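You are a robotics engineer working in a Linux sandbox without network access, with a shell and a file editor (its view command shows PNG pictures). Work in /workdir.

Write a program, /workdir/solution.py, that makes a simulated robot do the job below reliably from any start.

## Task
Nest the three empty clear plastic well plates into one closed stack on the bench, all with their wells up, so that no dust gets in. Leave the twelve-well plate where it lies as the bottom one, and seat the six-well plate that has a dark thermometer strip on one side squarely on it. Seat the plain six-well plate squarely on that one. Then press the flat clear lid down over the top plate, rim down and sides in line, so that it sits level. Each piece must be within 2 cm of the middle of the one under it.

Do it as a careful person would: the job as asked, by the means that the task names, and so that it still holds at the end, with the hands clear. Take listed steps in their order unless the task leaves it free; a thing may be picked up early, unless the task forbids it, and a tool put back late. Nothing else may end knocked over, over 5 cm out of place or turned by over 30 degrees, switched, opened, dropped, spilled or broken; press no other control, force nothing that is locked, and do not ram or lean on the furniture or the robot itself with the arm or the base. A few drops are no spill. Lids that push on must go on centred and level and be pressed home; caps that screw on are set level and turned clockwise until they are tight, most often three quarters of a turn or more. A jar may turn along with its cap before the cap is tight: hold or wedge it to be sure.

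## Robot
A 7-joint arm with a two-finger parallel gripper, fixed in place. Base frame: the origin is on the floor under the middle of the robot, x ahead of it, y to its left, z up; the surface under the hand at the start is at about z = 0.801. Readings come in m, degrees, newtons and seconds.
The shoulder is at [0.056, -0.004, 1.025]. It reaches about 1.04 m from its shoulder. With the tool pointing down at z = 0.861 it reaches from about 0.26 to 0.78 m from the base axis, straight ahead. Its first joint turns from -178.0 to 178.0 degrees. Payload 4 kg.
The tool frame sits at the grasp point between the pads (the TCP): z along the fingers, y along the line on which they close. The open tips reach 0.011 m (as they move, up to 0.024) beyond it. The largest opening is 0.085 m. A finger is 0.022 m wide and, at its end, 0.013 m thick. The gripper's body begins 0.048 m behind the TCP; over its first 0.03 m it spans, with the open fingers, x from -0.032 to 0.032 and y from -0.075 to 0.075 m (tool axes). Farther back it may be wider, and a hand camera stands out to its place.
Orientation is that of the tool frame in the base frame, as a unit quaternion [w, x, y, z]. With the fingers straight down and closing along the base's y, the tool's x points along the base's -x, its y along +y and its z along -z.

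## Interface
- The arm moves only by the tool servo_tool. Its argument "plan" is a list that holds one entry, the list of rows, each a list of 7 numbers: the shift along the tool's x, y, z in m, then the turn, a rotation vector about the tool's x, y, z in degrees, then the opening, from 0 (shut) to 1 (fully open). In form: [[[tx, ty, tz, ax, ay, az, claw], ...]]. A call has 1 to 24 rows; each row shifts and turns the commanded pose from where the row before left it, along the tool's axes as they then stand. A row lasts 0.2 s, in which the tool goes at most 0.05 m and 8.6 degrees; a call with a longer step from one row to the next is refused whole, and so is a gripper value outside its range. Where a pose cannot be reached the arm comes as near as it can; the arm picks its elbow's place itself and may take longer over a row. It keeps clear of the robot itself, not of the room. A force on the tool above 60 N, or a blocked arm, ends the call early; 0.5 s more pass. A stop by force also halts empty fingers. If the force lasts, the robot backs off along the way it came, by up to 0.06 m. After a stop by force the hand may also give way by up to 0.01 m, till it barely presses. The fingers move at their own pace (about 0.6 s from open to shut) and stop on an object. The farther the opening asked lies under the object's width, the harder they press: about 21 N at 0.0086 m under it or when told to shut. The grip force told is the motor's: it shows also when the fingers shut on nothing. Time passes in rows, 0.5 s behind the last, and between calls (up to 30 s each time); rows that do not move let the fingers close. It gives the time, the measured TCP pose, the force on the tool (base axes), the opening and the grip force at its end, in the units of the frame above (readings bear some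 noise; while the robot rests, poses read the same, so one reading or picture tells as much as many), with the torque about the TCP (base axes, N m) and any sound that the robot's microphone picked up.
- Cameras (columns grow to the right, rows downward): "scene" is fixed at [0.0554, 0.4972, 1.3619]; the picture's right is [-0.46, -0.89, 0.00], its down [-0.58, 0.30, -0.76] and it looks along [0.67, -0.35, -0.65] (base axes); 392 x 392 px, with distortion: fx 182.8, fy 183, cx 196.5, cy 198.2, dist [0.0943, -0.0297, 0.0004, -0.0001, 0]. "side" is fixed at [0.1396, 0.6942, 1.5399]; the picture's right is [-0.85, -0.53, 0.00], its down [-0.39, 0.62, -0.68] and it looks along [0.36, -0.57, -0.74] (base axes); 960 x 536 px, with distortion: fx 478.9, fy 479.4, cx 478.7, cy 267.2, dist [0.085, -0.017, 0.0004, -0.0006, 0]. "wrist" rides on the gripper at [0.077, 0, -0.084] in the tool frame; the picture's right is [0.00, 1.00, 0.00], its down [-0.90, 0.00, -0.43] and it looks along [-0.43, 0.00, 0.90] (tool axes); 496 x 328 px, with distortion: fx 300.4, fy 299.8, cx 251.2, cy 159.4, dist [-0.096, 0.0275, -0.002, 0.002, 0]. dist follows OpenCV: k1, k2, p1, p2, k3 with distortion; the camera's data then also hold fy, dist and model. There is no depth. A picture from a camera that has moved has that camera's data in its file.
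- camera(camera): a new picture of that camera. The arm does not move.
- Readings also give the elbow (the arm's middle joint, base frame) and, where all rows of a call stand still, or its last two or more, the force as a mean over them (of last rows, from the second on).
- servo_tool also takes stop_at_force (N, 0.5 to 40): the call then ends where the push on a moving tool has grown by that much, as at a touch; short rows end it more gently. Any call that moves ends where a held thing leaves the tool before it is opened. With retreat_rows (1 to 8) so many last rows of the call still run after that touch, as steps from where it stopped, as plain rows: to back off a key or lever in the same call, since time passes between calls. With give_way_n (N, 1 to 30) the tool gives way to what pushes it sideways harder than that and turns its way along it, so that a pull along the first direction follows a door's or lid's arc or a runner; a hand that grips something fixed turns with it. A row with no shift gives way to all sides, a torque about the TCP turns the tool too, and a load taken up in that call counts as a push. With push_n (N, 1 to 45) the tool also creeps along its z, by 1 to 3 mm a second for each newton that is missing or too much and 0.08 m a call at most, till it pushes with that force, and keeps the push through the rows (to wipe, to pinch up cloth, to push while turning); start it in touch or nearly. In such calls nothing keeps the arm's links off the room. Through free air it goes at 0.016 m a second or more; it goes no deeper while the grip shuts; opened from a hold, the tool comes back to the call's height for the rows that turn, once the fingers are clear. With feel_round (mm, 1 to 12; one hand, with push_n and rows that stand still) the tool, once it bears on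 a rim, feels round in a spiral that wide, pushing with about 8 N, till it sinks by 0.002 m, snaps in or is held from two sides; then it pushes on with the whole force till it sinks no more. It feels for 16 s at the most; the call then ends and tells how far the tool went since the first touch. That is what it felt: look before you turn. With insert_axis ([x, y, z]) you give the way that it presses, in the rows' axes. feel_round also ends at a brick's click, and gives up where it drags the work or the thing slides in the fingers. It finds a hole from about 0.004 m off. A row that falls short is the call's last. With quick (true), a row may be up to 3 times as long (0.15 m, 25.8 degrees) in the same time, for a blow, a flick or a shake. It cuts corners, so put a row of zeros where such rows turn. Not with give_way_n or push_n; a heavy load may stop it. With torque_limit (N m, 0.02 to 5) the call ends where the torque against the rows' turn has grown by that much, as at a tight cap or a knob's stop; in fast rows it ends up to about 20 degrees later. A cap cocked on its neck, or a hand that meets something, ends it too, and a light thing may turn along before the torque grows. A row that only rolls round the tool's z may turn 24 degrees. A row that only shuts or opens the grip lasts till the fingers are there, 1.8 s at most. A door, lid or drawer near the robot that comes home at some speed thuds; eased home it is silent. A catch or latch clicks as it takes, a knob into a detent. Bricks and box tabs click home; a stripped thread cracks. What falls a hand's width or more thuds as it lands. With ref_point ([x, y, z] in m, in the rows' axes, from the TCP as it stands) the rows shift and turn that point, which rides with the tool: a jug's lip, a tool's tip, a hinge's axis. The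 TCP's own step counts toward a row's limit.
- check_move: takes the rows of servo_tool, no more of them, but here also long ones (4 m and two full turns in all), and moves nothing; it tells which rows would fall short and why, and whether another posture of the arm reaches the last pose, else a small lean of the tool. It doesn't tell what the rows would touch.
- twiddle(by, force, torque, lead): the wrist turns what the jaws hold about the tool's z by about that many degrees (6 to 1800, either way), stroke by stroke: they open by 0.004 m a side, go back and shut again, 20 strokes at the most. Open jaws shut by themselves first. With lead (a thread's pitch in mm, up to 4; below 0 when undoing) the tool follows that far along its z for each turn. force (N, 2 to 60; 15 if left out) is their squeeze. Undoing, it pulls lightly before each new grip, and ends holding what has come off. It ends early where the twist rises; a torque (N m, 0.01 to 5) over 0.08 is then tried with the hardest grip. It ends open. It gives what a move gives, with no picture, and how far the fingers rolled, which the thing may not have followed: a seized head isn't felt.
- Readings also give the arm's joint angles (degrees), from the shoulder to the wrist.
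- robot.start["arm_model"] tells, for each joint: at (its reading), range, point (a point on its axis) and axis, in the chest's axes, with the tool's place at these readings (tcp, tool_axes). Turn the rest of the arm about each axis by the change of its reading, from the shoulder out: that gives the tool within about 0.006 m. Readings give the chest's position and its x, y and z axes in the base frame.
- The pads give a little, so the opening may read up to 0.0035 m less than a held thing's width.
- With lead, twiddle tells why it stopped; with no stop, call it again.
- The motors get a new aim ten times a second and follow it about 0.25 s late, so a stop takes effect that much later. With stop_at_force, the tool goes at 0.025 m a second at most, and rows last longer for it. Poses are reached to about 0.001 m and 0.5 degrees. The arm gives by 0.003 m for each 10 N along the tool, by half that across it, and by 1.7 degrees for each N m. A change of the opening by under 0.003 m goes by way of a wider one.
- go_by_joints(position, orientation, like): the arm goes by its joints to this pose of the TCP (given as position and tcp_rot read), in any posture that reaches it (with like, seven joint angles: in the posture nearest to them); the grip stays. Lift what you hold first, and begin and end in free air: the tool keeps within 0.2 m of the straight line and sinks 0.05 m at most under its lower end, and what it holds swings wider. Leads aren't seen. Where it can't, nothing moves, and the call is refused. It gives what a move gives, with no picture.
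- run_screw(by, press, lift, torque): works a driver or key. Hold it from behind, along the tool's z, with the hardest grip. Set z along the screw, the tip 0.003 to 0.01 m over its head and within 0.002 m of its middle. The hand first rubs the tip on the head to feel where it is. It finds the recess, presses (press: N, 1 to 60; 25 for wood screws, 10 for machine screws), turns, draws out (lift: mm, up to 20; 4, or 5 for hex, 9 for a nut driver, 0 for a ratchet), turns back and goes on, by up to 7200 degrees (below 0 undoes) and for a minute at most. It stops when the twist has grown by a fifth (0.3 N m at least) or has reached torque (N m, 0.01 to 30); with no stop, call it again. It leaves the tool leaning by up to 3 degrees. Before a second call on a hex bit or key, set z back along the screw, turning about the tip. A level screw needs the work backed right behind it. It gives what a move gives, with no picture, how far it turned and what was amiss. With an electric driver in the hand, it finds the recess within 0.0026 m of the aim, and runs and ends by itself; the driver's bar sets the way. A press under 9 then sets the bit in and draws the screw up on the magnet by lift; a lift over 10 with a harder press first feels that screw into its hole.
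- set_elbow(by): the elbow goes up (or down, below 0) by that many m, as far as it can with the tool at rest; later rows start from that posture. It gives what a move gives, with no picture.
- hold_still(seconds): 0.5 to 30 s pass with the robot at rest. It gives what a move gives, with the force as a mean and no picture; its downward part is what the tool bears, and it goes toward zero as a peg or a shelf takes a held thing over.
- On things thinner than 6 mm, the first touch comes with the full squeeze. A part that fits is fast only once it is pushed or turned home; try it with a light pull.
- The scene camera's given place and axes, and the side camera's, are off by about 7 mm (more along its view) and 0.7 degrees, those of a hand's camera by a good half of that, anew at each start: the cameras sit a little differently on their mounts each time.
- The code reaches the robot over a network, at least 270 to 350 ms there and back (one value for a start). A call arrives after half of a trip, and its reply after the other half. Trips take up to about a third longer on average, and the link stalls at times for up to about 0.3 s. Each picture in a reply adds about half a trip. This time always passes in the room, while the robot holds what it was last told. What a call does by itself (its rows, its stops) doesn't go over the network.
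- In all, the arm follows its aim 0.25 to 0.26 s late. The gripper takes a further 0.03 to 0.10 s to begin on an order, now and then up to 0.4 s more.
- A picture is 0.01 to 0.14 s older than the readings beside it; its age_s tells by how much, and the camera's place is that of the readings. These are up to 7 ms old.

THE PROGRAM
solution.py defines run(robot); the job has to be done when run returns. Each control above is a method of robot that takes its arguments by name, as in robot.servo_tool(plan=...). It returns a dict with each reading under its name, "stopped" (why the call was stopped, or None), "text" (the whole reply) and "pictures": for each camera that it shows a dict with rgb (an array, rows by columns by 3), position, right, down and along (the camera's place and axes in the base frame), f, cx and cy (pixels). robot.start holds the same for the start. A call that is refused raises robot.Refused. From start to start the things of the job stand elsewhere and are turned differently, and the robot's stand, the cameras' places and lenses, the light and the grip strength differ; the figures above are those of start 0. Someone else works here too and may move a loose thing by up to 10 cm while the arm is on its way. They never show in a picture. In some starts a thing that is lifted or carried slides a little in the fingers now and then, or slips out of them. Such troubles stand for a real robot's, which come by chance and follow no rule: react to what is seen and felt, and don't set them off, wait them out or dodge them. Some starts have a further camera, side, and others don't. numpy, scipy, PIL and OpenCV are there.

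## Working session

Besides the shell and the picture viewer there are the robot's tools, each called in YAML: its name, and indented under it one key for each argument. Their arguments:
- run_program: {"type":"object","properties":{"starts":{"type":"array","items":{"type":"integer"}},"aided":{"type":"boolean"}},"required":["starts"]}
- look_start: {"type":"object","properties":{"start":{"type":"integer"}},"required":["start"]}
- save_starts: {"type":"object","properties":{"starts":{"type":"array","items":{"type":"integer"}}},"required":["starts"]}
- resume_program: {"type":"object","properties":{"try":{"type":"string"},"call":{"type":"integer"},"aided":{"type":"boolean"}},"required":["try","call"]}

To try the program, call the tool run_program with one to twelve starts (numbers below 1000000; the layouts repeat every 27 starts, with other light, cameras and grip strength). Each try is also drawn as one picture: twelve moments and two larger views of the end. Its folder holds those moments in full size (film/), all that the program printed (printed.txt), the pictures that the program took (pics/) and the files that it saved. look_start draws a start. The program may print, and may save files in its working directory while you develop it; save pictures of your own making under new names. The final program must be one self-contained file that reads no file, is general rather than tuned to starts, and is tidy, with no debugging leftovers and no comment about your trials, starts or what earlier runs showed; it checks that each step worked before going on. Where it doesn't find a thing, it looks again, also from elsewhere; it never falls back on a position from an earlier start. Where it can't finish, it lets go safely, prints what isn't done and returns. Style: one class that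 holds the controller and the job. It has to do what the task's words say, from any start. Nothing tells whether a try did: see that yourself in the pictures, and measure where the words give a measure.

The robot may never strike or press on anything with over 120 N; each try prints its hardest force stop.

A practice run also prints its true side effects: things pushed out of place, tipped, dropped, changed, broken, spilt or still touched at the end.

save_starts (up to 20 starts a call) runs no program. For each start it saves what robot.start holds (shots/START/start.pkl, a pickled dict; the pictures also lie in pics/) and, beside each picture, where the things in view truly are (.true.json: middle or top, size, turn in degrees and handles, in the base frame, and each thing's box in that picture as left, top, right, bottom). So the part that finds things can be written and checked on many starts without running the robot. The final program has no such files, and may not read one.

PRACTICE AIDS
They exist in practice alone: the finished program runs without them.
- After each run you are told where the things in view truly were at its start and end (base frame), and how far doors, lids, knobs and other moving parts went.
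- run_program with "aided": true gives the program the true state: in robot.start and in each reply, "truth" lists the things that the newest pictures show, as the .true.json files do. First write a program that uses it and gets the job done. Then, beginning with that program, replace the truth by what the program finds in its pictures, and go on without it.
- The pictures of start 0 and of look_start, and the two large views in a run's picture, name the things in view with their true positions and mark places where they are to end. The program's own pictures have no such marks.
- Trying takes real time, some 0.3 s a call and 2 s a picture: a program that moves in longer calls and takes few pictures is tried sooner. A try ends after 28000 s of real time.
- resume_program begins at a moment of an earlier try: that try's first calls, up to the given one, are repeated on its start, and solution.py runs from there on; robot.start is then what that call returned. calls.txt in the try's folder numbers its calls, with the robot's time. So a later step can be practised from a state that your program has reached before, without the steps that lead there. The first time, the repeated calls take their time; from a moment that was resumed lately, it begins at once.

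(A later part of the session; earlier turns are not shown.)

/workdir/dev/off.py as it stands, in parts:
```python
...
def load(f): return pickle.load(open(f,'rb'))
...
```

```bash
cd /workdir; cat src/e_plates.py src/f_lid.py src/g_job.py; cat dev/dbg.py dev/full.py dev/mk.sh dev/t12.py dev/off.py dev/ed.py
```

```text
    # ---- handling ----

    def measure_grasp(self, view):
        """Bring the held part's pose in the hand up to date."""
        tool, edges = view.pose @ inv(self.mount @ twist(self.mount_error)), EDGES[self.held]
        pose = locate_freely(view, edges, tool @ self.grasp)
        if score(view, edges, pose) < 0.5:
            pose = max(pose, locate_askew(view, edges, tool @ self.grasp), key=lambda pose: score(view, edges, pose))
        print('   grasp %.2f' % score(view, edges, pose), parts_of(DOWN @ inv(tool) @ pose) * [1e3, 1e3, 1e3, 1, 1, 1])  #D
        if score(view, edges, pose) < 0.36:
            raise RuntimeError(f'the {TITLES[self.held]} is not where it should be in the hand')
        self.grasp = inv(tool) @ pose
        if tilt(self.grasp) > 10:
            raise RuntimeError(f'the {TITLES[self.held]} has tipped in the hand')

    def slide(self, name, pose, way, distance):
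        """Slide a part over the bench, with the shut fingertips on its top."""
        top = pose @ shift(z=LID_HEIGHT if name == 'lid' else PLATE_HEIGHT)
        radius, bearing, z = self.polar(top @ DOWN)[:3]
        lean = np.degrees(np.arcsin(max(radius - REACH + 0.02, 0) / 0.3))
        self.opening = 0.0
        self.travel(self.from_polar(radius, bearing, z + 0.02, np.copysign(168, self.roll()), 0, -lean, 0)
                    @ shift(z=-SHUT_TIPS), height=0.88)
        if not self.rise(-0.025, step=0.003, stop_at_force=2):
            raise RuntimeError(f'the fingers did not meet the {TITLES[name]}')
        self.press(4)
        steps = [shift(*way * length / norm(way)) for length in np.arange(0, distance, 0.005)]
        self.press(4, [step @ self.aim for step in steps], rest=0)
        self.log('slid')  #D
        self.place[name] = level(steps[-1] @ pose, BENCH)
        self.rise(0.03, step=0.01)
        self.opening = JAW

    def find_in_reach(self, name):
        """Find a part; draw it closer if it lies too far off, and draw a leaning lid down flat."""
        for _ in range(4):
            pose = self.find(name)
            beyond = self.radius(pose) - REACH
            if beyond > 0:
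                goal = self.place['twelve'][:2, 3] if name == 'lid' else self.shoulder
                self.slide(name, pose, goal - pose[:2, 3], min(1.3 * beyond + 0.045, 0.115))
            elif name == 'lid' and tilt(pose) > 4:
                self.slide(name, pose, pose[:2, 2], 0.06)
            else:
                return pose
        raise RuntimeError(f'the {TITLES[name]} does not lie where it can be picked up')

    def take_plate(self, name, pose):
        """Pinch the wall between the plate's two middle wells."""
        self.opening = 0.026
        self.move(pose @ shift(z=0.054) @ DOWN, rest=2)
        self.settle(pose @ shift(z=0.052) @ DOWN, 0.001)
        if self.move(self.aim @ shift(z=0.021), step=0.005, stop_at_force=4):
            raise RuntimeError('the fingers did not go into the wells')
        self.set_jaws(0.0155)
        self.set_jaws(0.0)
        if not self.pinching():
            raise RuntimeError('the fingers missed the plate')
        self.held, self.grasp = name, inv(self.tool()) @ pose
        print('   pinch %.2f' % (self.grasp[2, 3] * 1e3))  #D
        self.measure_grasp(self.view())

    def bring_out(self, name):
        """Draw the held plate towards the robot, out from under anything that overhangs it, and lift it."""
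        radius, bearing, z, *turns = self.polar(self.aim)
        goal = self.from_polar(radius - np.clip(radius - 0.6, 0, 0.035), bearing, z + 0.0015, *turns)
        if not any(overlap(goal @ self.grasp, other, 0.008) for other in self.others(name)):
            self.move(goal, step=0.005, stop_at_force=2.5)
            self.place[name] = shift(z=-0.0015) @ self.aim @ self.grasp
        self.rise(0.008, step=0.004)
        if radius > self.radius(self.place['twelve']) + 0.1:
            self.travel(self.from_polar(radius - 0.11, bearing, 0.91, turns[0], 0, 0, 0))

    def pinching(self):
        return 0.009 < self.now['gripper_width'] < 0.017

    def seat_plate(self):
        """Hook one corner of the held plate's skirt over the stack and lay the plate down, first its long side
        and then all of it. A brisk pull keeps the hook snug meanwhile."""
        def tipped(roll, pitch, x, y, z=0.0):
            corner = shift(0.062, 0.041, PLATE_HEIGHT - NEST_RISE)
            plate = base @ shift(x, y, NEST_RISE + z) @ corner @ turn(-roll, pitch) @ inv(corner)
            return plate @ inv(self.grasp @ swap)

        hooked = (3, 1.7, 0.003, 0.003)
        laying = ((3, 1.7, 0.0012, 0.0012), (3, 1.7, -0.0005, -0.0005), (3, 0, -0.004, -0.001), (0, 0, -0.0045, -0.0045))
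        for _ in range(6):
            swap = turn(z=next(self.corners))
            base = self.find(self.stack[-1]) @ swap
            self.measure_grasp(self.views[-1])
            self.move(tipped(*hooked, 0.008), step=0.02, rest=2)
            self.settle(tipped(*hooked, 0.006), 0.001)
            offset, seated = self.aim @ inv(tipped(*hooked, 0.006)), tipped(0, 0, 0, 0)
            if not self.move(offset @ tipped(*hooked), step=0.003, rest=1, stop_at_force=4):
                self.follow([offset @ tipped(*stage) for stage in laying], rest=1)
                self.press(5, rest=6)
                self.log('press', seated)  #D
                if -0.002 < self.tool()[2, 3] - seated[2, 3] < 0.001:
                    self.move(shift(*(seated - self.tool())[:2, 3]) @ self.aim, step=0.002)
                    self.place[self.held] = base @ swap @ shift(z=NEST_RISE)
                    return
            self.move(shift(z=0.015) @ seated, step=0.005)
        raise RuntimeError(f'the {TITLES[self.held]} did not drop into its seat')

    def release_plate(self):
        self.move(self.tool())
        self.held = None
        self.set_jaws(0.026)
        self.move(self.aim @ shift(z=-0.025), step=0.008)
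        self.opening = JAW

    def check_seat(self, name):
        """See that a plate lies level and square in its seat on the stack."""
        self.set_jaws(JAW)
        view, under = self.look_over(self.place[name]), self.stack[-1]
        base = locate(view, EDGES[under], self.place[under], 0.006, 0.04)
        pose = locate_freely(view, EDGES[name], base @ shift(z=NEST_RISE))
        miss = parts_of(inv(base @ shift(z=NEST_RISE)) @ pose)
        print('   misfit %.2f %.2f' % (score(view, EDGES[under], base), score(view, EDGES[name], pose)), miss * [1e3, 1e3, 1e3, 1, 1, 1])  #D
        self.place[under], self.place[name] = base, pose
        if score(view, EDGES[name], pose) < 0.36 or norm(miss[:2]) > 0.0015 or miss[2] > 0.0014 or norm(miss[3:]) > 0.7:
            raise RuntimeError(f'the {TITLES[name]} is not seated')
        self.place[name] = level(pose, base[2, 3] + NEST_RISE)

    def add_plate(self, name):
        self.take_plate(name, self.find_in_reach(name))
        self.bring_out(name)
        self.seat_plate()
        self.release_plate()
        self.check_seat(name)

    def take_lid(self, pose):
        """The lid is a hair wider than the open jaws: lay one finger against it and ease the other over its edge,
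        with a corner of the pad first."""
        def tipped(roll, aside, z=0.0, pitch=14):
            corner = shift(-ahead * 0.011, side * (aside - JAW / 2), 0.003 + z) @ turn(side * roll) @ turn(y=-ahead * pitch)
            return pose @ corner @ shift(ahead * 0.011, side * JAW / 2, OPEN_TIPS) @ DOWN

        ahead, side = np.copysign(1, (pose[:2, 3] - self.shoulder) @ pose[:2, :2])
        corners = np.array([[ahead * 0.011, side * y, OPEN_TIPS] for y in (-JAW / 2, JAW / 2)])
        self.opening = JAW
        self.move(tipped(4.5, -0.003, 0.012), rest=2)
        self.settle(tipped(4.5, -0.003, 0.010), 0.001)
        offset = self.aim @ inv(tipped(4.5, -0.003, 0.010))
        if self.move(offset @ tipped(4.5, -0.003), step=0.003, stop_at_force=4):
            raise RuntimeError('the finger did not go down beside the lid')
        self.follow([offset @ tipped(4.5, aside) for aside in np.linspace(-0.003, 0.002, 6)]
                    + [offset @ tipped(4.5 - 2.5 * t, 0.002 + 0.001 * t) for t in np.linspace(0, 1, 6)], rest=1)
        for _ in range(12):
            first, second = carry(self.tool(), corners)[:, 2] - pose[2, 3]
            if max(first, second) < 0.0028 or self.force()[2] > 28:
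                break
            roll = side * np.clip(350 * (second - first), -0.8, 0.8)
            self.move(shift(z=-0.0015) @ self.aim @ turn(x=roll), rest=2)
        print('   tips %.1f %.1f F %.1f w %.1f' % (first * 1e3, second * 1e3, self.force()[2], self.now['gripper_width'] * 1e3))  #D
        lid = pose @ shift(y=(inv(pose) @ self.tool())[1, 3])
        self.move(lid @ shift(z=OPEN_TIPS + (0.002 if second < 0.0045 else 0.012)) @ DOWN, step=0.001, swing=2, rest=2)
        self.held, self.grasp = 'lid', inv(self.tool()) @ lid
        self.rise(0.018, step=0.004, rest=2)
        if not self.clasping():
            raise RuntimeError('the lid did not come up with the fingers')

    def clasping(self):
        return self.now['gripper_width'] > JAW + 0.00055

    def bring_lid(self):
        """The clasp is a light one, so carry the lid just over the bench until it is near the stack."""
        way = (self.place['twelve'] - self.aim)[:2, 3]
        if norm(way) > 0.2:
            radius, bearing, z = self.polar(shift(*way * (1 - 0.18 / norm(way))) @ self.aim)[:3]
            self.move(self.from_polar(radius, bearing, z, self.roll(), 0, 0, 0), step=0.015, stop_at_force=3)
        if not self.clasping():
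            raise RuntimeError('the lid slipped out of the fingers')

    def free_sides(self, top):
        """The end and the long side of the stack (0 to 3, from its x) that the hand has most room to work at."""
        away = (top[:2, 3] - self.shoulder) * (1 if self.radius(top) < 0.44 else -1)
        return 0 if away @ top[:2, 0] > 0 else 2, 1 if away @ top[:2, 1] > 0 else 3

    def lay_lid(self):
        """Rest the lid on the stack, jutting out at one corner, and roll the jaws until they are free of it."""
        top = self.find(self.stack[-1])
        if not self.clasping():
            raise RuntimeError('the lid slipped out of the fingers')
        with suppress(RuntimeError):
            self.measure_grasp(self.views[-1])
        end, side = self.free_sides(top)
        lid = top @ shift(0.004 * (1 - end), 0.013 * (2 - side), PLATE_HEIGHT)
        upright, hinge = lid @ inv(self.grasp), lid @ turn(z=90 * side - 90) @ shift(0, -LID_HALF_WIDTH, 0.007)
        self.move(shift(z=0.008) @ upright, step=0.02, rest=2)
        self.settle(shift(z=0.006) @ upright, 0.0007)
        if not self.rise(-0.014, step=0.0015, stop_at_force=2.5):
            raise RuntimeError('the lid did not come to rest on the stack')
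        self.rise(-0.001, rest=2)
        self.log('on', upright)  #D
        start = self.aim
        rolled = [hinge @ shift(y=-0.002 * angle / 25) @ turn(x=-angle) @ inv(hinge) @ start for angle in range(2, 26)]
        if self.follow(rolled, stop_at_force=25):
            self.move(start, step=0.003, swing=2)
            raise RuntimeError('the lid stuck in the jaws')
        self.log('rolled')  #D
        self.move(self.aim @ shift(z=-0.02), step=0.003)
        self.move(hinge @ shift(y=0.012) @ inv(hinge) @ self.aim, step=0.004)
        self.rise(0.055)
        self.move(level(self.aim, self.aim[2, 3]) @ DOWN)
        if self.clasping():
            raise RuntimeError('the lid stayed in the jaws')
        self.held, self.place['lid'] = None, lid

    def square_lid(self, top, side, room):
        """Push one side of the lid flush with the plate under it, with the flank of the shut fingers."""
        face = top @ turn(z=90 * side) @ shift((0.064, LID_HALF_WIDTH)[side % 2] + 0.011, 0, SHUT_TIPS)
        upright = inv(face) @ self.facing(face) @ DOWN
        self.opening = 0.0
        self.travel(face @ shift(room, 0, 0.045) @ upright, height=0.9)
        if self.move(face @ shift(room, 0, 0.005) @ upright, step=0.005, stop_at_force=2.5):
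            raise RuntimeError('the fingers met something beside the stack')
        self.move(face @ shift(-0.002, 0, 0.013) @ upright, step=0.002, rest=1)     # rising, lest they pin the lid
        self.move(face @ shift(0.006, 0, 0.015) @ upright)
        self.rise(0.035)
        self.opening = JAW

    def press_top(self):
        """Press on the middle of the stack, hard if the lid is about to go home; gives the height above the plates."""
        top = self.find(self.stack[-1])
        self.opening = 0.0
        self.travel(self.facing(top) @ shift(z=0.068) @ DOWN)
        if not self.rise(-0.029, step=0.003, stop_at_force=3):
            raise RuntimeError('the fingers did not meet the stack')
        for newtons, rows in ((6, 5), (20, 8)):
            self.press(newtons, rest=rows)
            proud = self.tool()[2, 3] - SHUT_TIPS - top[2, 3] - PLATE_HEIGHT
            print('   proud %.1f' % (proud * 1e3), self.now['text'][-300:] if 'click' in self.now['text'] else '')  #D
            if not 0.001 < proud < 0.0032:
                break
        self.move(shift(z=0.02) @ self.tool(), step=0.004)
        self.opening = JAW
        return proud

    def add_lid(self, name):
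        near = self.upset and name in self.place and apart(self.place[name], self.place['twelve']) < 0.1
        if near and not self.held and self.press_top() > 0.001:
            room, rounds = 0.04, (0, 2, 0, 2, 0)
        else:
            if not self.held:
                self.take_lid(self.find_in_reach(name))
                self.bring_lid()
            self.lay_lid()
            self.view(); self.told('lid', 'plain')  #D
            room, rounds = 0.024, (0, 2, 0, 2)
        for across in rounds:
            top = self.find(self.stack[-1])
            for side in reversed(self.free_sides(top)):
                self.square_lid(top, (side + across) % 4, room)
            proud = self.press_top()
            self.view(); self.told('lid', 'plain')  #D
            if proud < 0.001:
                raise RuntimeError('the lid is not on the stack')
            if proud < 0.0027:
                return
        raise LookupError('the lid lies on the stack but does not go down over the plate')

    # ---- the job ----

    def let_go(self):
        """Come to rest clear of everything, after setting down what the hand still holds."""
        self.aim, name = self.tool(), self.held
        if name and name != 'lid' and self.pinching():
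            with suppress(RuntimeError, self.robot.Refused):
                self.travel(self.facing(self.place[name]) @ shift(z=0.02) @ inv(self.grasp))
                self.rise(-0.04, step=0.003, stop_at_force=3)
        if name:
            self.place[name] = level(self.tool() @ self.grasp, BENCH)
        if self.opening < JAW and self.now['gripper_width'] > 0.005:
            self.release_plate()
        if not self.clasping():
            self.held = None
        self.rise(max(0.005, 0.9 - self.aim[2, 3]), step=0.015)
        self.opening = JAW

    def attempt(self, step, name):
        for _ in range(8):
            try:
                return step(name)
            except (RuntimeError, self.robot.Refused) as trouble:
                print(f'Trying again: {trouble}.')
                print('   at', self.now['time'], xy(self.tool()), self.now['gripper_width']); self.view(); self.told('strip', 'plain', 'lid')  #D
                self.upset = name if name not in self.stack else None
                with suppress(RuntimeError, self.robot.Refused):
                    self.let_go()
        raise LookupError('too many tries failed')

    def work(self):
        try:
            self.attempt(self.calibrate, 'twelve')
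            for name in ('strip', 'plain', 'lid'):
                self.attempt(self.add_lid if name == 'lid' else self.add_plate, name)
                self.stack.append(name)
                self.upset = None
                print('== stacked', name, self.now['time'])  #D
            print('The stack is closed.')
        except (LookupError, RuntimeError, self.robot.Refused) as trouble:
            missing = ', '.join(TITLES[name] for name in TITLES if name not in self.stack)
            print(f'Not finished, since {trouble}. Not on the stack: {missing}.')
        with suppress(RuntimeError, self.robot.Refused):
            self.let_go()
            self.travel(self.from_polar(0.45, self.polar(self.aim)[1], 1.0, self.roll(), 0, 0, 0))


import pickle, time
np.set_printoptions(suppress=True,precision=2,linewidth=170)
NAMES={'six-well plate with thermometer strip':'strip','twelve-well plate':'twelve','six-well plate':'plain','well plate lid':'lid'}
class Spy:
    def __init__(s,r): s.r=r; s.start=r.start; s.Refused=r.Refused; s.truth={}; s.n=0; s.calls=0; s.tag='v'; s.note(r.start)
    def note(s,x):
        t=x.get('truth') or []
        for y in (t.get('things',[]) if isinstance(t,dict) else t):
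            if y['name'] in NAMES: s.truth[NAMES[y['name']]]=y
        if 'position' in x: s.last=x
        return x
    def camera(s,camera):
        x=s.note(s.r.camera(camera=camera)); s.calls+=1
        if camera=='wrist':
            pickle.dump(dict(x['pictures'][camera],truth=dict(s.truth),seen=[NAMES[y['name']] for y in (x.get('truth') or []) if y['name'] in NAMES] if isinstance(x.get('truth'),list) else None,tcp=s.last['position'],rot=s.last['tcp_rot'],w=s.last['gripper_width']),open(f'{s.n:03d}_{s.tag}.pkl','wb')); s.n+=1
        return x
    def __getattr__(s,k):
        def f(**kw):
            s.calls+=1; return s.note(getattr(s.r,k)(**kw))
        return f
def tpose(t): return shift(*t['centre'][:2],t['foot_top_z'][0])@turn(z=t['yaw'])
def xy(T): return np.array([T[0,3]*1000,T[1,3]*1000,T[2,3]*1000,heading(T)]).round(1)
def log(s,tag,ref=None):
    ref=s.aim if ref is None else ref; d=parts_of(DOWN@inv(ref)@s.tool()@DOWN)*[1e3,1e3,1e3,1,1,1]; R=(ref@DOWN)[:3,:3]
    print('%5.0f %-8s'%(s.now['time'],tag),d.round(1),'F',(s.force()@R).round(1),'M',(np.array(s.now['moment'])@R).round(2),'w %.1f'%(s.now['gripper_width']*1e3),'STOP' if s.now['stopped'] else '',*[s.now[k] for k in s.now if 'sound' in k or 'heard' in k])
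def told(s,*names):
    t=s.robot.truth
    print('      TRUE',*['%s %s %s t%s %s'%(n,np.round(np.array(t[n]['centre'])*1e3).astype(int),t[n]['yaw'],t[n]['tilt'],t[n]['foot_top_z']) for n in names if n in t])
def snap(s,tag):
    st=dict(call=s.robot.calls,mount=s.mount,mount_error=s.mount_error,place=s.place,stack=s.stack,upset=s.upset,held=s.held,grasp=s.grasp,aim=s.aim,opening=s.opening,shoulder=s.shoulder,hints=s.hints)
    pickle.dump(st,open('snap_%s.st'%tag,'wb')); print('SNAP',tag,s.robot.calls)
def restore(robot):
    import base64
    st=pickle.loads(base64.b64decode(STATE)); r=Spy(robot); r.calls=st.pop('call'); s=Stacker.__new__(Stacker); s.__dict__.update(st)
    s.robot=r; s.now=r.hold_still(seconds=0.5); s.views=deque(maxlen=12); s.stations=cycle(s.survey_spots()); s.corners=cycle((0,180)); s.upset=st.get("upset"); s.least_darkness=.2; return s
try: Stacker.log=log; Stacker.told=told; Stacker.snap=snap
except NameError: pass
def run(robot):
    s=Stacker(Spy(robot)); s.work(); s.view(); s.told(*TITLES)
#!/bin/bash
# mk.sh driver.py [snapshot]
cd /workdir; cat src/[a-h]_*.py dev/dbg.py > solution.py
[ -n "$2" ] && { echo "STATE='$(base64 -w0 $2)'" >> solution.py; python -c "import pickle;print('call',pickle.load(open('$2','rb'))['call'])"; }
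cat dev/$1 >> solution.py; python -m py_compile solution.py
exec(open('dev/off.py').read())
import re
d=sys.argv[1]; line=[l for l in open(d+'/printed.txt') if l.startswith('   cal')][-1]; v=[float(x) for x in re.findall(r'-?\d+\.\d*',line)]; cal=np.r_[np.array(v[:3])/1e3,np.radians(v[3:6])]
fs=sorted(glob.glob(d+'/*_v.pkl'))[:int(sys.argv[2])]; T0=level(tpose(load(fs[-1])['truth']['strip']),.8); tiles=[]
for f in fs:
    P=load(f); V=make_view(P,cal); T=locate(V,SIX_WELLS,T0,.004,.02); s=likeness(V,'strip',T)
    if s>0.28:
        sg=strip_signs(V,T); print(f[-9:],'%.2f'%s,sg.ravel())
        c=project(V,T[:3,3][None])[0]; im=cv2.getRectSubPix(P['rgb'][...,::-1].copy(),(240,200),tuple(map(float,c))); im=cv2.resize(im,None,fx=2,fy=2,interpolation=cv2.INTER_CUBIC)
        cv2.putText(im,f[-9:-6]+' %.2f(%.1f) %.2f(%.1f)'%tuple(sg.ravel()),(3,16),0,.55,(0,0,255),2); tiles.append(im)
tiles+=[0*tiles[0]]*(-len(tiles)%4); cv2.imwrite('v/m.png',np.vstack([np.hstack(tiles[i:i+4]) for i in range(0,len(tiles),4)]))
import pickle,glob,sys,time,json
exec(open('src/a_geometry.py').read()); exec(open('src/b_vision.py').read()); exec(open('dev/dbg.py').read())
def load(f): return pickle.load(open(f,'rb'))
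def draw(P,V,items,k=2):
    im=cv2.resize(P['rgb'][...,::-1],None,fx=k,fy=k,interpolation=cv2.INTER_CUBIC)
    for (E,T),col in zip(items,[(0,0,255),(255,0,0),(0,160,0),(255,0,255),(0,200,200)]*4):
        for u in shown(V,E,T)[1]: cv2.circle(im,tuple(np.round((u+.5)*k-.5).astype(int).tolist()),1,col,-1)
    return im
def getcal(d):
    Ps=[load(f) for f in sorted(glob.glob(d+'/*_cal.pkl'))]; Vs=[make_view(P,np.zeros(6)) for P in Ps]
    T=level(tpose(Ps[-1]['truth']['twelve']),0.8); cal,T2=calibrate(Vs,EDGES['twelve'],T@twist([.003,-.002,0,0,0,.01]))
    print(d,'cal',cal[:3]*1000,np.degrees(cal[3:]),'pose-truth',xy(T2)-xy(T),np.array([score(V,EDGES['twelve'],T2) for V in Vs])); return cal
def sub(f,a,b,n=1):
    f='/workdir/'+f; s=open(f).read(); assert s.count(a)>=1,(f,a)
    if n==1: assert s.count(a)==1,(f,a,s.count(a))
    open(f,'w').write(s.replace(a,b))
def between(f,a,b,new):
    f='/workdir/'+f; s=open(f).read(); i=s.index(a); j=s.index(b,i+len(a)) if b else len(s); open(f,'w').write(s[:i]+new+s[j:])
G,V,M,F,P,L,J=['src/'+n+'.py' for n in 'a_geometry b_vision c_motion d_find e_plates f_lid g_job'.split()]
```

```bash
cd /workdir; ls runs/038_start18 | head -20; ls runs/038_start18 | wc -l; head -120 runs/038_start18/printed.txt | cut -c1-200
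```

```text
000_v.pkl
001_v.pkl
002_v.pkl
003_v.pkl
004_v.pkl
005_v.pkl
006_v.pkl
007_v.pkl
008_v.pkl
009_v.pkl
010_v.pkl
011_v.pkl
012_v.pkl
013_v.pkl
014_v.pkl
015_v.pkl
016_v.pkl
017_v.pkl
018_v.pkl
019_v.pkl
1766
   inspect twelve 0.61 [482.7 105.2 800.  138.3] t0
   cal [ 0.54  1.99 -5.96] [-0.64 -0.24  0.09] [0.57 0.53 0.52 0.56]
   inspect strip 0.65 [630.1 155.7 800.   33.3] t0
   inspect strip 0.73 [629.9 155.7 800.   33.3] t0
   strip [0.02 0.  ] [0.49 0.  ]
   strip [0.02 0.  ] [2.49 0.  ]
   strip [0.02 0.01] [2.49 1.  ]
   strip [0.01 0.01] [4.14 1.  ]
   strip [0.01 0.02] [4.14 1.36]
   inspect strip 0.68 [462.4 402.6 800.   73.8] t0
   strip [0.   0.02] [0.   0.15]
   strip [0.04 0.02] [2.   0.15]
   strip [0.04 0.02] [2.   1.15]
   strip [0.05 0.02] [3.79 1.15]
   strip [0.05 0.02] [3.79 1.15]
   inspect strip 0.74 [630.1 155.5 800.   33.3] t0
   strip [0. 0.] [1.02 1.57]
   strip [0.01 0.  ] [3.02 1.57]
   inspect strip 0.69 [462.4 402.6 800.   73.8] t0
   strip [0.05 0.05] [3.81 1.37]
   strip [0.04 0.05] [5.81 1.37]
   strip [0.04 0.05] [5.81 1.37]
   strip [0.05 0.05] [7.58 1.37]
   strip [0.05 0.05] [7.58 1.37]
   inspect strip 0.74 [630.  155.8 800.   33.3] t0
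   strip [0.01 0.  ] [2.03 3.25]
   inspect strip 0.69 [462.4 402.4 800.   73.8] t0
   strip [0.05 0.04] [5.66 1.28]
   strip [0.05 0.05] [7.66 0.28]
   strip [0.04 0.05] [5.87 0.28]
   strip [0.05 0.05] [7.54 0.28]
   strip [0.05 0.05] [7.54 0.28]
   inspect strip 0.73 [629.9 155.9 800.   33.3] t0
   strip [0. 0.] [0.07 3.12]
   strip [0.01 0.  ] [2.07 3.12]
   inspect strip 0.68 [462.6 402.5 800.   73.8] t0
   strip [0.05 0.01] [5.64 0.06]
   strip [0.04 0.01] [7.64 0.06]
   strip [0.04 0.01] [5.88 1.01]
   strip [0.04 0.01] [7.56 1.01]
   strip [0.04 0.01] [7.56 1.01]
   inspect strip 0.73 [629.9 155.9 800.   33.3] t0
   strip [0.01 0.  ] [2.07 2.93]
   inspect strip 0.68 [462.5 402.4 800.   73.8] t0
   strip [0.05 0.01] [5.48 1.03]
   strip [0.04 0.01] [7.48 1.03]
   strip [0.04 0.01] [5.81 1.03]
   strip [0.04 0.01] [7.53 1.03]
   strip [0.04 0.01] [7.53 1.03]
   inspect strip 0.75 [629.8 155.7 800.   33.3] t0
   strip [0. 0.] [0.11 2.99]
   strip [0.01 0.  ] [2.11 2.99]
   inspect strip 0.67 [462.6 402.8 800.   73.8] t0
   strip [0.04 0.02] [5.53 1.1 ]
   strip [0.04 0.02] [7.53 0.15]
   strip [0.04 0.02] [5.84 1.15]
   strip [0.04 0.02] [7.58 1.15]
   strip [0.04 0.02] [7.58 1.15]
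   inspect strip 0.72 [630.  155.6 800.   33.3] t0
   strip [0.01 0.  ] [2.11 3.11]
   inspect strip 0.69 [462.5 402.4 800.   73.8] t0
   strip [0.05 0.03] [5.58 1.25]
   strip [0.04 0.03] [7.58 1.25]
   strip [0.04 0.02] [5.86 2.25]
   inspect strip 0.72 [630.  155.8 800.   33.3] t0
   strip [0.01 0.  ] [2.11 1.63]
   inspect strip 0.69 [462.3 402.4 800.   73.8] t0
   strip [0.04 0.02] [5.86 2.37]
   inspect strip 0.75 [630.  155.9 800.   33.3] t0
   strip [0. 0.] [0.   1.64]
   strip [0.01 0.  ] [2.   1.64]
   inspect strip 0.69 [462.6 402.6 800.   73.8] t0
   strip [0.04 0.02] [3.8  2.39]
   inspect strip 0.73 [630.  155.9 800.   33.3] t0
   strip [0.01 0.  ] [2.09 1.69]
   inspect strip 0.67 [462.4 402.7 800.   73.8] t0
   strip [0.02 0.04] [2.06 1.4 ]
   strip [0.03 0.04] [4.06 1.4 ]
   strip [0.03 0.04] [4.06 1.4 ]
   strip [0.03 0.02] [5.83 1.22]
   strip [0.04 0.02] [3.83 1.22]
   inspect strip 0.73 [630.  155.6 800.   33.3] t0
   strip [0.01 0.  ] [2.23 1.63]
   inspect strip 0.69 [462.6 402.6 800.   73.8] t0
   strip [0.04 0.03] [3.9  0.24]
   strip [0.04 0.01] [5.9  0.11]
   strip [0.04 0.01] [5.9  0.11]
   strip [0.04 0.01] [7.55 0.11]
   strip [0.04 0.  ] [7.49 0.02]
   inspect strip 0.72 [630.  155.8 800.   33.3] t0
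   strip [0. 0.] [0.14 2.97]
   strip [0.01 0.  ] [2.14 2.97]
   inspect strip 0.68 [462.4 402.4 800.   73.8] t0
   strip [0.04 0.  ] [5.56 0.03]
   strip [0.04 0.  ] [7.56 0.03]
   strip [0.03 0.  ] [5.79 1.03]
   strip [0.04 0.  ] [7.56 1.03]
   strip [0.04 0.  ] [7.56 1.03]
   inspect strip 0.72 [630.1 155.8 800.   33.3] t0
   strip [0.01 0.  ] [2.   2.91]
   inspect strip 0.69 [462.4 402.4 800.   73.8] t0
   strip [0.04 0.02] [5.49 1.16]
   strip [0.04 0.02] [7.49 1.16]
   strip [0.04 0.02] [5.84 1.16]
   strip [0.04 0.02] [7.51 1.16]
   strip [0.04 0.02] [7.51 1.16]
   inspect strip 0.72 [629.9 155.9 800.   33.3] t0
   strip [0. 0.] [0.  2.9]
   strip [0.01 0.  ] [2.  2.9]
   inspect strip 0.67 [462.4 402.5 800.   73.8] t0
   strip [0.05 0.02] [5.44 1.15]
   strip [0.05 0.02] [7.44 0.15]
   strip [0.05 0.02] [5.67 0.15]
   strip [0.05 0.02] [7.42 0.15]
   strip [0.05 0.02] [7.42 0.15]
   inspect strip 0.73 [629.8 155.8 800.   33.3] t0
   strip [0.01 0.  ] [2.09 2.82]
   inspect strip 0.67 [462.5 402.6 800.   73.8] t0
   strip [0.05 0.03] [5.42 0.16]
   strip [0.05 0.03] [7.42 0.16]
```

```bash
cd /workdir; python dev/t12.py runs/038_start18 30
```

```text
011_v.pkl 0.49 [0.08 0.   0.   0.  ]
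012_v.pkl 0.39 [0.4  1.83 0.   1.  ]
022_v.pkl 0.31 [0.   1.12 0.   0.  ]
```

View /workdir/v/m.png

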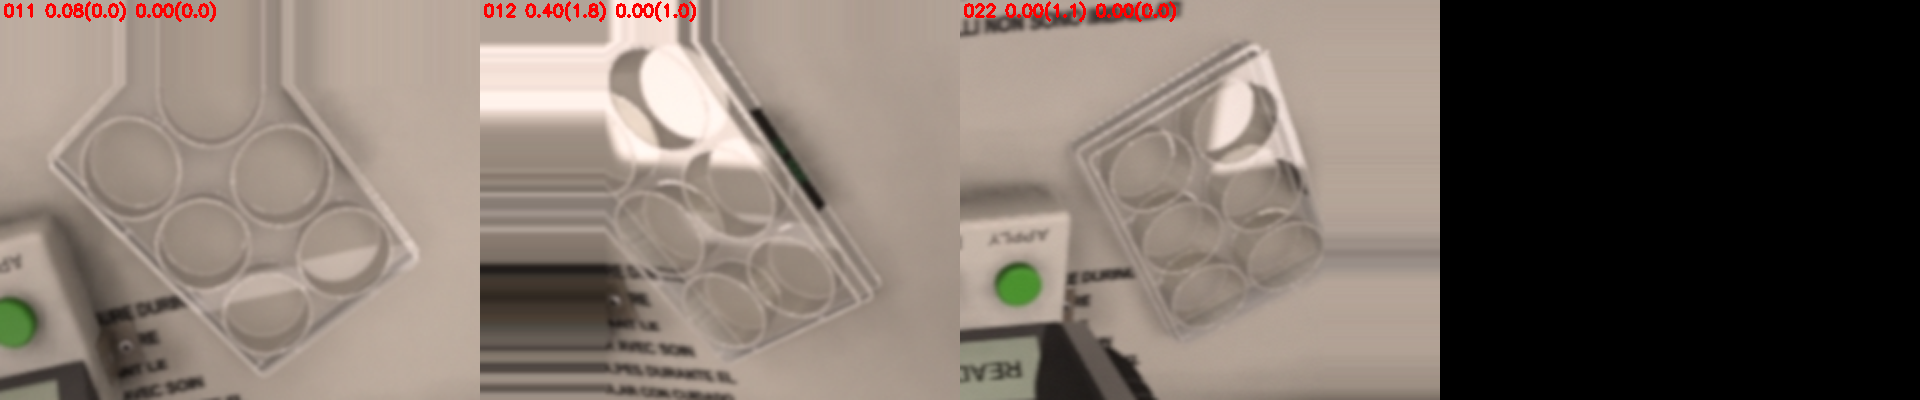

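```bash
cd /workdir; python - <<'E'
exec(open('dev/off.py').read())
for i in (0,6,8,11,12,13,15,20,22,29,60):
    P=load('runs/038_start18/%03d_v.pkl'%i)
    print(i,np.round(P['tcp'],3),P['seen'],{k:(np.round(np.array(t['centre'])*1e3).astype(int).tolist(),t['yaw']) for k,t in P['truth'].items()})
E
ls runs/038_start18 | grep -v pkl; ls shots/18 shots/18/pics
```

```text
0 [0.28 0.3  1.03] ['strip', 'twelve', 'plain', 'lid'] {'strip': ([462, 402, 810], -106.0), 'twelve': ([483, 104, 810], 138.0), 'plain': ([629, 156, 810], 33.0), 'lid': ([686, -54, 805], 168.0)}
6 [ 0.47 -0.42  0.97] ['strip', 'twelve', 'plain', 'lid'] {'strip': ([462, 402, 810], -106.0), 'twelve': ([483, 104, 810], 138.0), 'plain': ([629, 156, 810], 33.0), 'lid': ([686, -54, 805], 168.0)}
8 [ 0.65 -0.1   0.96] ['strip', 'twelve', 'plain', 'lid'] {'strip': ([462, 402, 810], -106.0), 'twelve': ([483, 104, 810], 138.0), 'plain': ([629, 156, 810], 33.0), 'lid': ([686, -54, 805], 168.0)}
11 [0.49 0.41 0.97] ['strip', 'twelve', 'plain', 'lid'] {'strip': ([462, 402, 810], -106.0), 'twelve': ([483, 104, 810], 138.0), 'plain': ([629, 156, 810], 33.0), 'lid': ([686, -54, 805], 168.0)}
12 [0.34 0.52 0.96] ['strip', 'twelve', 'plain', 'lid'] {'strip': ([462, 402, 810], -106.0), 'twelve': ([483, 104, 810], 138.0), 'plain': ([629, 156, 810], 33.0), 'lid': ([686, -54, 805], 168.0)}
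13 [0.48 0.1  0.89] ['strip', 'twelve', 'plain', 'lid'] {'strip': ([462, 402, 810], -106.0), 'twelve': ([483, 104, 810], 138.0), 'plain': ([629, 156, 810], 33.0), 'lid': ([686, -54, 805], 168.0)}
15 [0.46 0.14 0.91] ['strip', 'twelve', 'plain', 'lid'] {'strip': ([462, 402, 810], -106.0), 'twelve': ([483, 104, 810], 138.0), 'plain': ([629, 156, 810], 33.0), 'lid': ([686, -54, 805], 168.0)}
20 [0.59 0.22 0.89] ['strip', 'twelve', 'plain', 'lid'] {'strip': ([462, 402, 810], -106.0), 'twelve': ([483, 104, 810], 138.0), 'plain': ([629, 156, 810], 33.0), 'lid': ([686, -54, 805], 168.0)}
22 [0.55 0.25 0.97] ['strip', 'twelve', 'plain', 'lid'] {'strip': ([462, 402, 810], -106.0), 'twelve': ([483, 104, 810], 138.0), 'plain': ([629, 156, 810], 33.0), 'lid': ([686, -54, 805], 168.0)}
29 [ 0.53 -0.36  0.94] ['strip', 'twelve', 'plain', 'lid'] {'strip': ([462, 402, 810], -106.0), 'twelve': ([483, 104, 810], 138.0), 'plain': ([629, 156, 810], 33.0), 'lid': ([686, -54, 805], 168.0)}
60 [0.46 0.4  0.89] ['strip', 'twelve', 'plain', 'lid'] {'strip': ([462, 402, 810], -106.0), 'twelve': ([483, 104, 810], 138.0), 'plain': ([629, 156, 810], 33.0), 'lid': ([686, -54, 805], 168.0)}
calls.txt
film
film.png
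pics
printed.txt
solution.py
shots/18:
pics
start.pkl

shots/18/pics:
000_scene.json
000_scene.png
000_scene.true.json
000_side.json
000_side.png
000_side.true.json
000_wrist.json
000_wrist.png
000_wrist.true.json
```

```bash
cd /workdir; sed -i 's/fs=sorted(glob.glob(d+.\/\*_v.pkl.))\[:int(sys.argv\[2\])\]/fs=sorted(glob.glob(d+"\/*_v.pkl"),key=lambda f:int(f.split("\/")[-1].split("_")[0]))[int(sys.argv[3]) if len(sys.argv)>3 else 0:int(sys.argv[2])]/' dev/t12.py; python dev/t12.py runs/038_start18 72 30
```

```text
033_v.pkl 0.39 [0.   0.   0.01 0.  ]
034_v.pkl 0.69 [0.16 0.15 0.   0.  ]
035_v.pkl 0.70 [0.4  0.   0.04 2.  ]
036_v.pkl 0.50 [0.   1.   0.04 0.  ]
037_v.pkl 0.55 [0.4  0.   0.05 1.79]
038_v.pkl 0.36 [0.19 0.   0.02 0.  ]
041_v.pkl 0.70 [0.18 0.22 0.   0.03]
042_v.pkl 0.70 [0.4  0.   0.04 2.  ]
043_v.pkl 0.46 [0.   0.   0.05 0.  ]
044_v.pkl 0.55 [0.4  0.   0.05 1.76]
045_v.pkl 0.35 [0.14 0.   0.01 0.  ]
047_v.pkl 0.69 [0.1  0.06 0.   0.09]
048_v.pkl 0.69 [0.4  0.   0.04 2.  ]
049_v.pkl 0.49 [0.   0.   0.03 0.  ]
050_v.pkl 0.55 [0.4  0.   0.06 1.67]
051_v.pkl 0.36 [0.2  0.   0.01 0.  ]
054_v.pkl 0.69 [0.09 0.   0.03 0.12]
055_v.pkl 0.70 [0.4  0.   0.03 2.  ]
056_v.pkl 0.49 [0.   0.95 0.04 0.  ]
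057_v.pkl 0.54 [0.4  0.   0.05 1.69]
058_v.pkl 0.36 [0.14 0.   0.02 0.  ]
060_v.pkl 0.68 [0.12 0.08 0.   0.  ]
061_v.pkl 0.71 [0.4  0.   0.03 2.  ]
062_v.pkl 0.48 [0.   0.   0.05 0.  ]
063_v.pkl 0.54 [0.4  0.   0.05 1.72]
064_v.pkl 0.37 [0.17 0.   0.02 0.  ]
067_v.pkl 0.68 [0.13 0.07 0.02 0.12]
068_v.pkl 0.69 [0.4  0.   0.04 2.  ]
069_v.pkl 0.50 [0.   1.   0.02 0.  ]
070_v.pkl 0.54 [0.4  0.   0.05 1.74]
071_v.pkl 0.36 [0.19 0.   0.03 0.  ]
```

View /workdir/v/m.png

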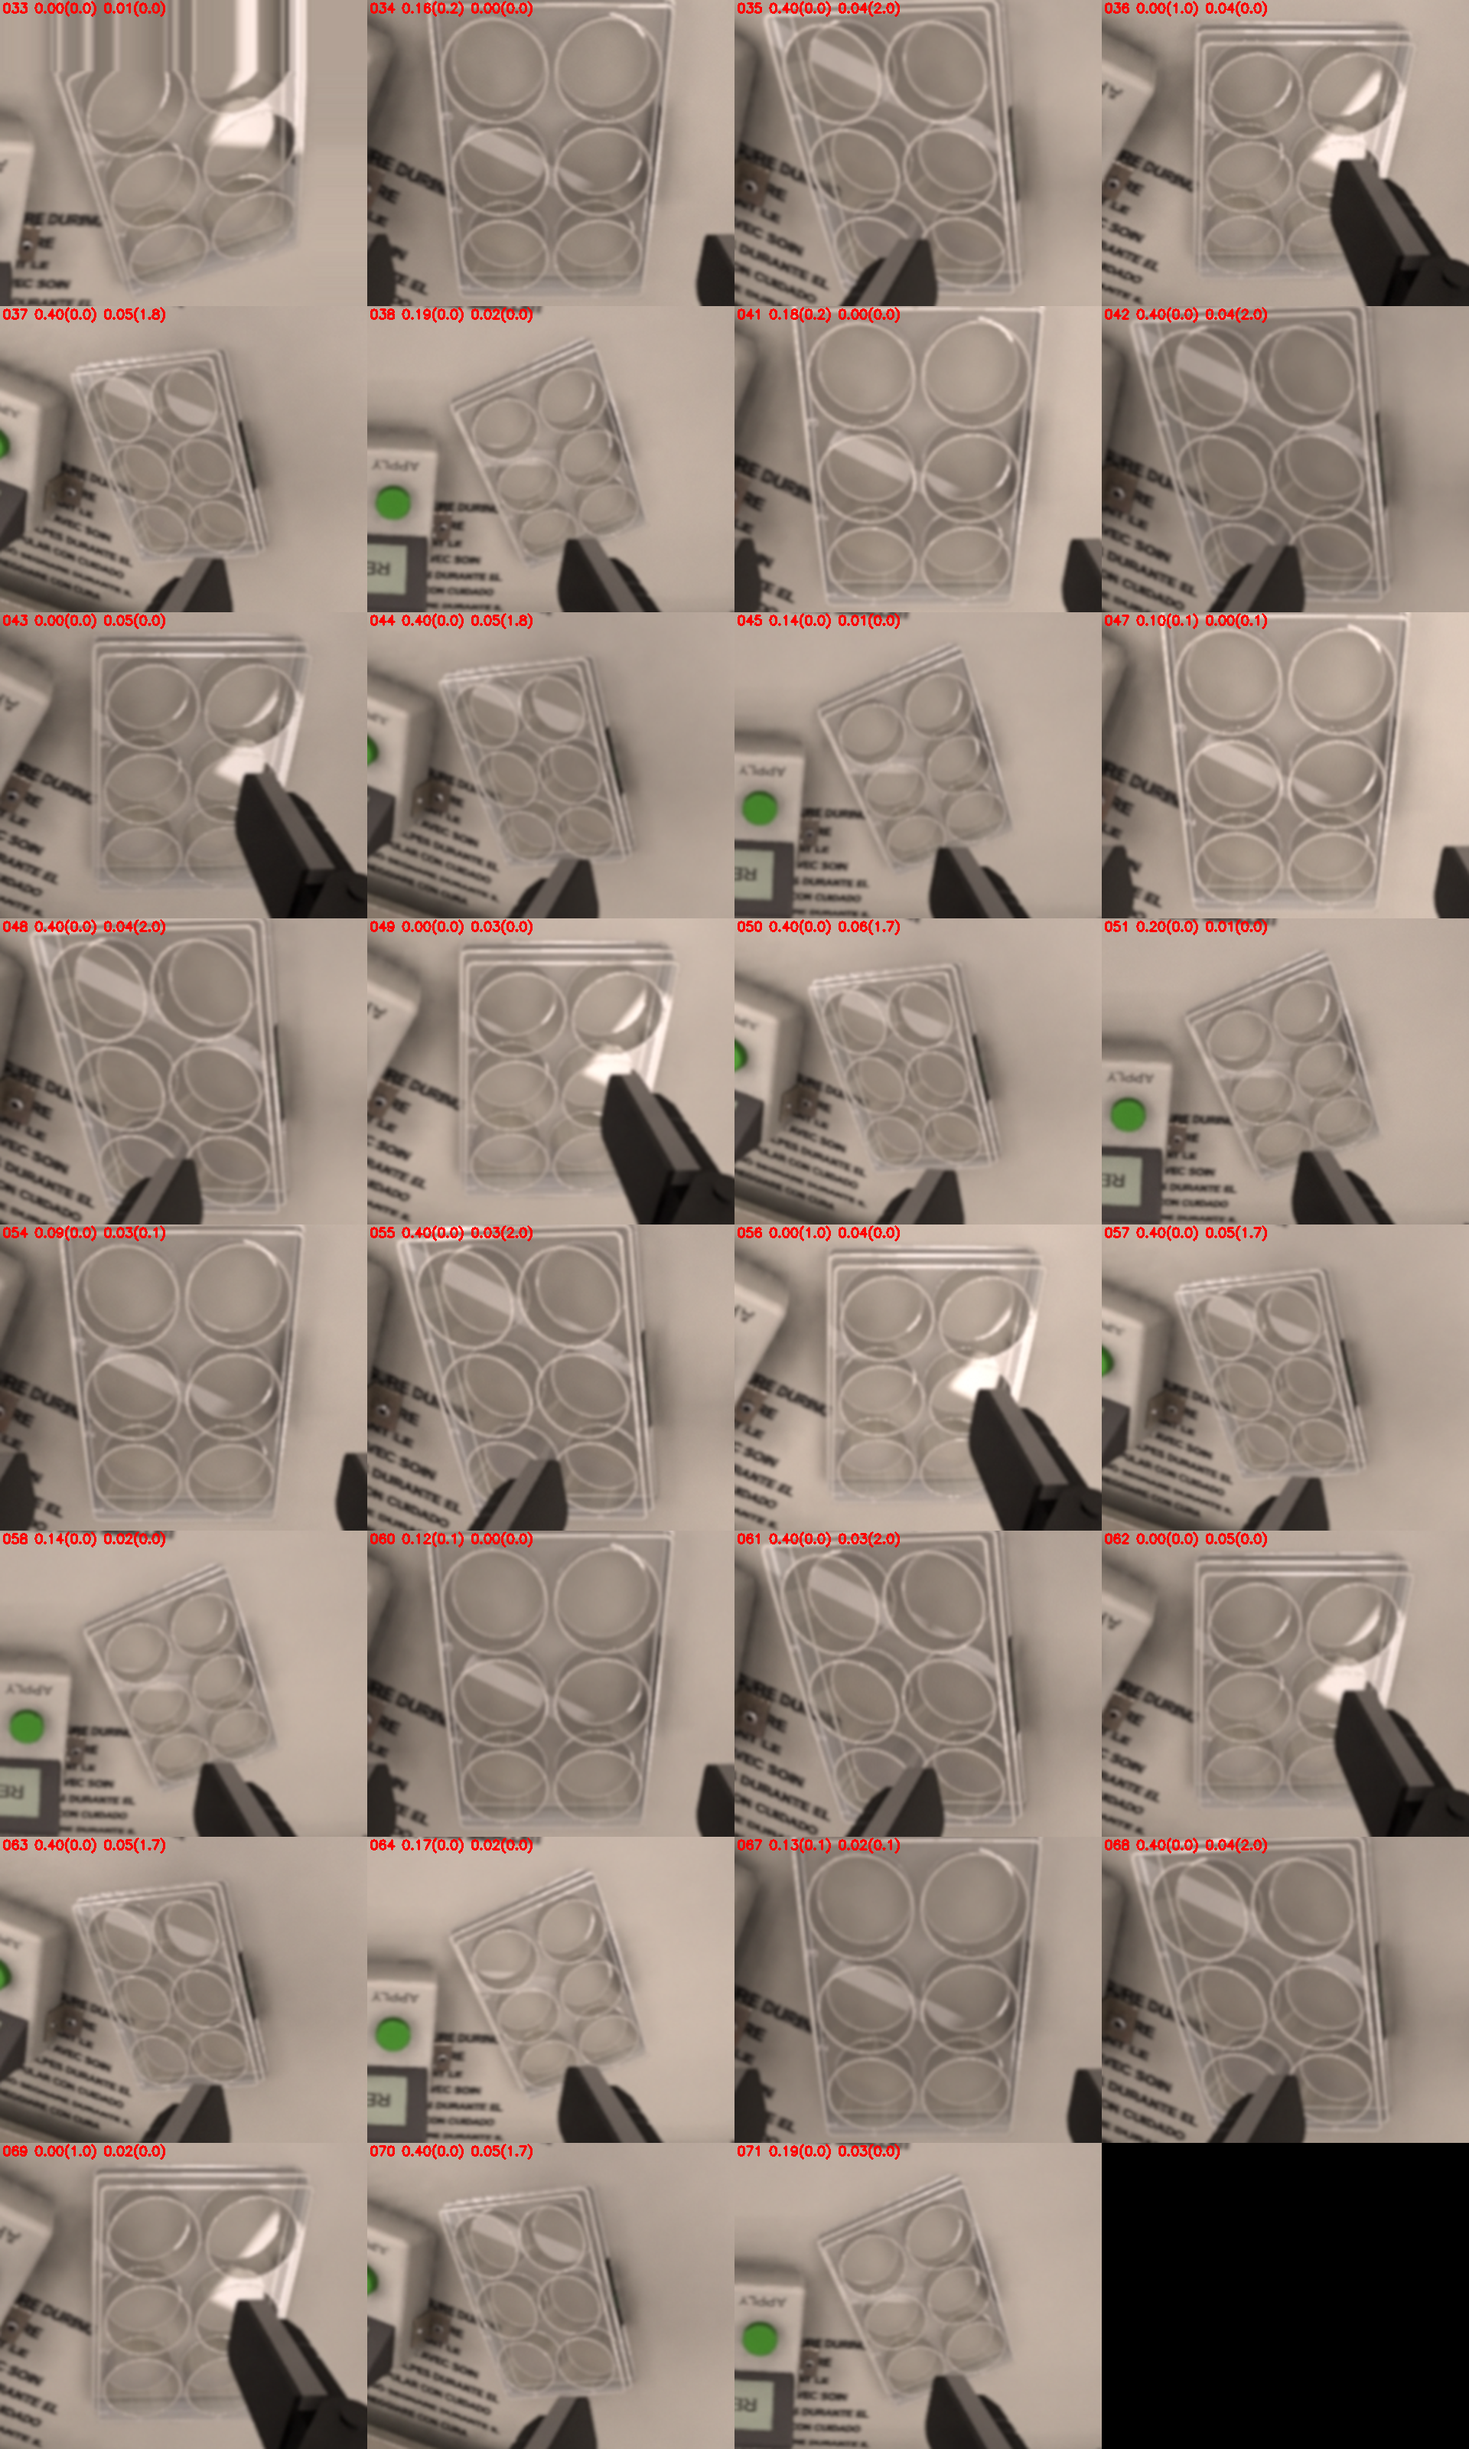

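```bash
cd /workdir; cat dev/t13.py; echo ------; cat dev/t15.py; ls dev; ls runs | tr '\n' ' '; df -h /workdir | tail -1
```

```text
exec(open('dev/off.py').read())
import re
out=[]
for d in sorted(glob.glob('runs/*')):
    try: line=[l for l in open(d+'/printed.txt') if l.startswith('   cal')][-1]
    except Exception: continue
    v=[float(x) for x in re.findall(r'-?\d+\.\d*',line)]; cal=np.r_[np.array(v[:3])/1e3,np.radians(v[3:6])]
    for f in sorted(glob.glob(d+'/*_v.pkl')):
        P=load(f); V=None
        for n in ('strip','plain'):
            t=P['truth'].get(n)
            if not t or not P['seen'] or n not in P['seen'] or t['foot_top_z'][0]>.8015 or t['tilt']>2 or P['w']<0.08: continue
            V=V or make_view(P,cal); T=locate(V,SIX_WELLS,level(tpose(t),.8),.004,.02); s=likeness(V,'strip',T)
            if s>0.28:
                x=span(.06,.0005); z=np.arange(-.006,.0201,.0005)
                for side in (-1,1):
                    pts=np.stack(np.broadcast_arrays(x[None],side*.043,z[:,None]),-1); px=project(V,carry(T,pts))
                    out.append(dict(f=f,n=n,side=side,s=s,patch=sample(V.smooth,px),rgb=sample(P['rgb'],px),px=px,bench=np.percentile(V.smooth,80),sg=strip_signs(V,T)[(side+1)//2],free=sample(V.free,px)))
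pickle.dump(out,open('v/strips.pk','wb')); print(len(out))
------
import pickle,numpy as np,cv2
from scipy.ndimage import grey_opening
np.set_printoptions(suppress=True,precision=2,linewidth=170)
o=pickle.load(open('v/strips.pk','rb')); x=np.arange(-.06,.06001,.001)
def ht(r):
    px=r['px']; a=px[21,-45]-px[21,44]; a/=np.linalg.norm(a); return abs((px[28,44:-44]-px[14,44:-44]).mean(0)@[a[1],-a[0]])
def f(r):
    sh=grey_opening(r['patch'][21,::2],9); b=r['bench']; ok=(r['free'][21,::2]>.9)&(sh<b+.12); res=[]
    mid=abs(x)<.0195
    for e in (-1,1):
        out=(e*x>.0235)&(e*x<.0295); inn=(e*x>.0145)&(e*x<.0205)
        if ok[mid].mean()<.75 or ok[out].mean()<.9: continue
        res.append(np.median(sh[out])-max(np.median(sh[mid]),np.median(sh[inn])))
    return (np.clip(max(res),0,.4),np.clip(ht(r)-2.7,0,2)*len(res)/2) if res else (0,0)
for r in o: r['new']=f(r)
for n in ('strip','plain'):
  for side in (-1,1):
    rs=[r for r in o if r['n']==n and r['side']==side and r['new'][1]>.25]; a=np.array([r['new'] for r in rs]); print(n,side,len(a),np.percentile(a[:,0],[0,5,25,50,75,95,100]).round(2))
    for r in rs:
        if (r['new'][0]<.3) if (n,side)==('strip',-1) else r['new'][0]>.07: print('   ',r['f'],np.array(r['new']),r['sg'])
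print([(r['f'][-9:-6],np.array(r['new'])) for r in o if 'start20' in r['f'] and r['n']=='strip' and r['side']==-1 and r['new'][1]])
base.py
dbg.py
e1.py
e2.py
e3.py
e4.py
e5.py
e6.py
e7.py
e8.py
ed.py
fit0.py
full.py
g1.py
g2.py
g3.py
g4.py
g5.py
g6.py
g7.py
maps.py
mk.sh
mont.py
off.py
t1.py
t10.py
t11.py
t12.py
t13.py
t14.py
t15.py
t16.py
t2.py
t3.py
t4.py
t5.py
t6.py
t7.py
t8.py
t9.py
vis.py
x.py
003_start12 004_start12 005_start12 006_start12 007_start12 008_start12 009_start12 010_start12 011_start12 012_start12 013_start12 014_start12 016_start14 016_start2 016_start20 017_start0 017_start1 018_start0 019_start0 019_start1 020_start1 021_start2 022_start2 023_start2 024_start2 025_start2 026_start14 026_start3 026_start8 027_start0 027_start14 027_start3 027_start8 028_start0 028_start4 028_start7 029_start0 029_start4 029_start7 030_start0 030_start4 030_start9 031_start0 031_start12 031_start5 031_start9 032_start1 032_start12 032_start20 032_start21 032_start7 033_start2 033_start20 033_start4 033_start5 033_start6 033_start9 034_start4 034_start6 035_start4 035_start6 036_start10 036_start11 036_start13 036_start15 036_start16 036_start17 037_start16 038_start18 038_start19 038_start22 038_start23 038_start24 038_start25 038_start26 /dev/vda        252G  3.8G   78G   5% /
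```

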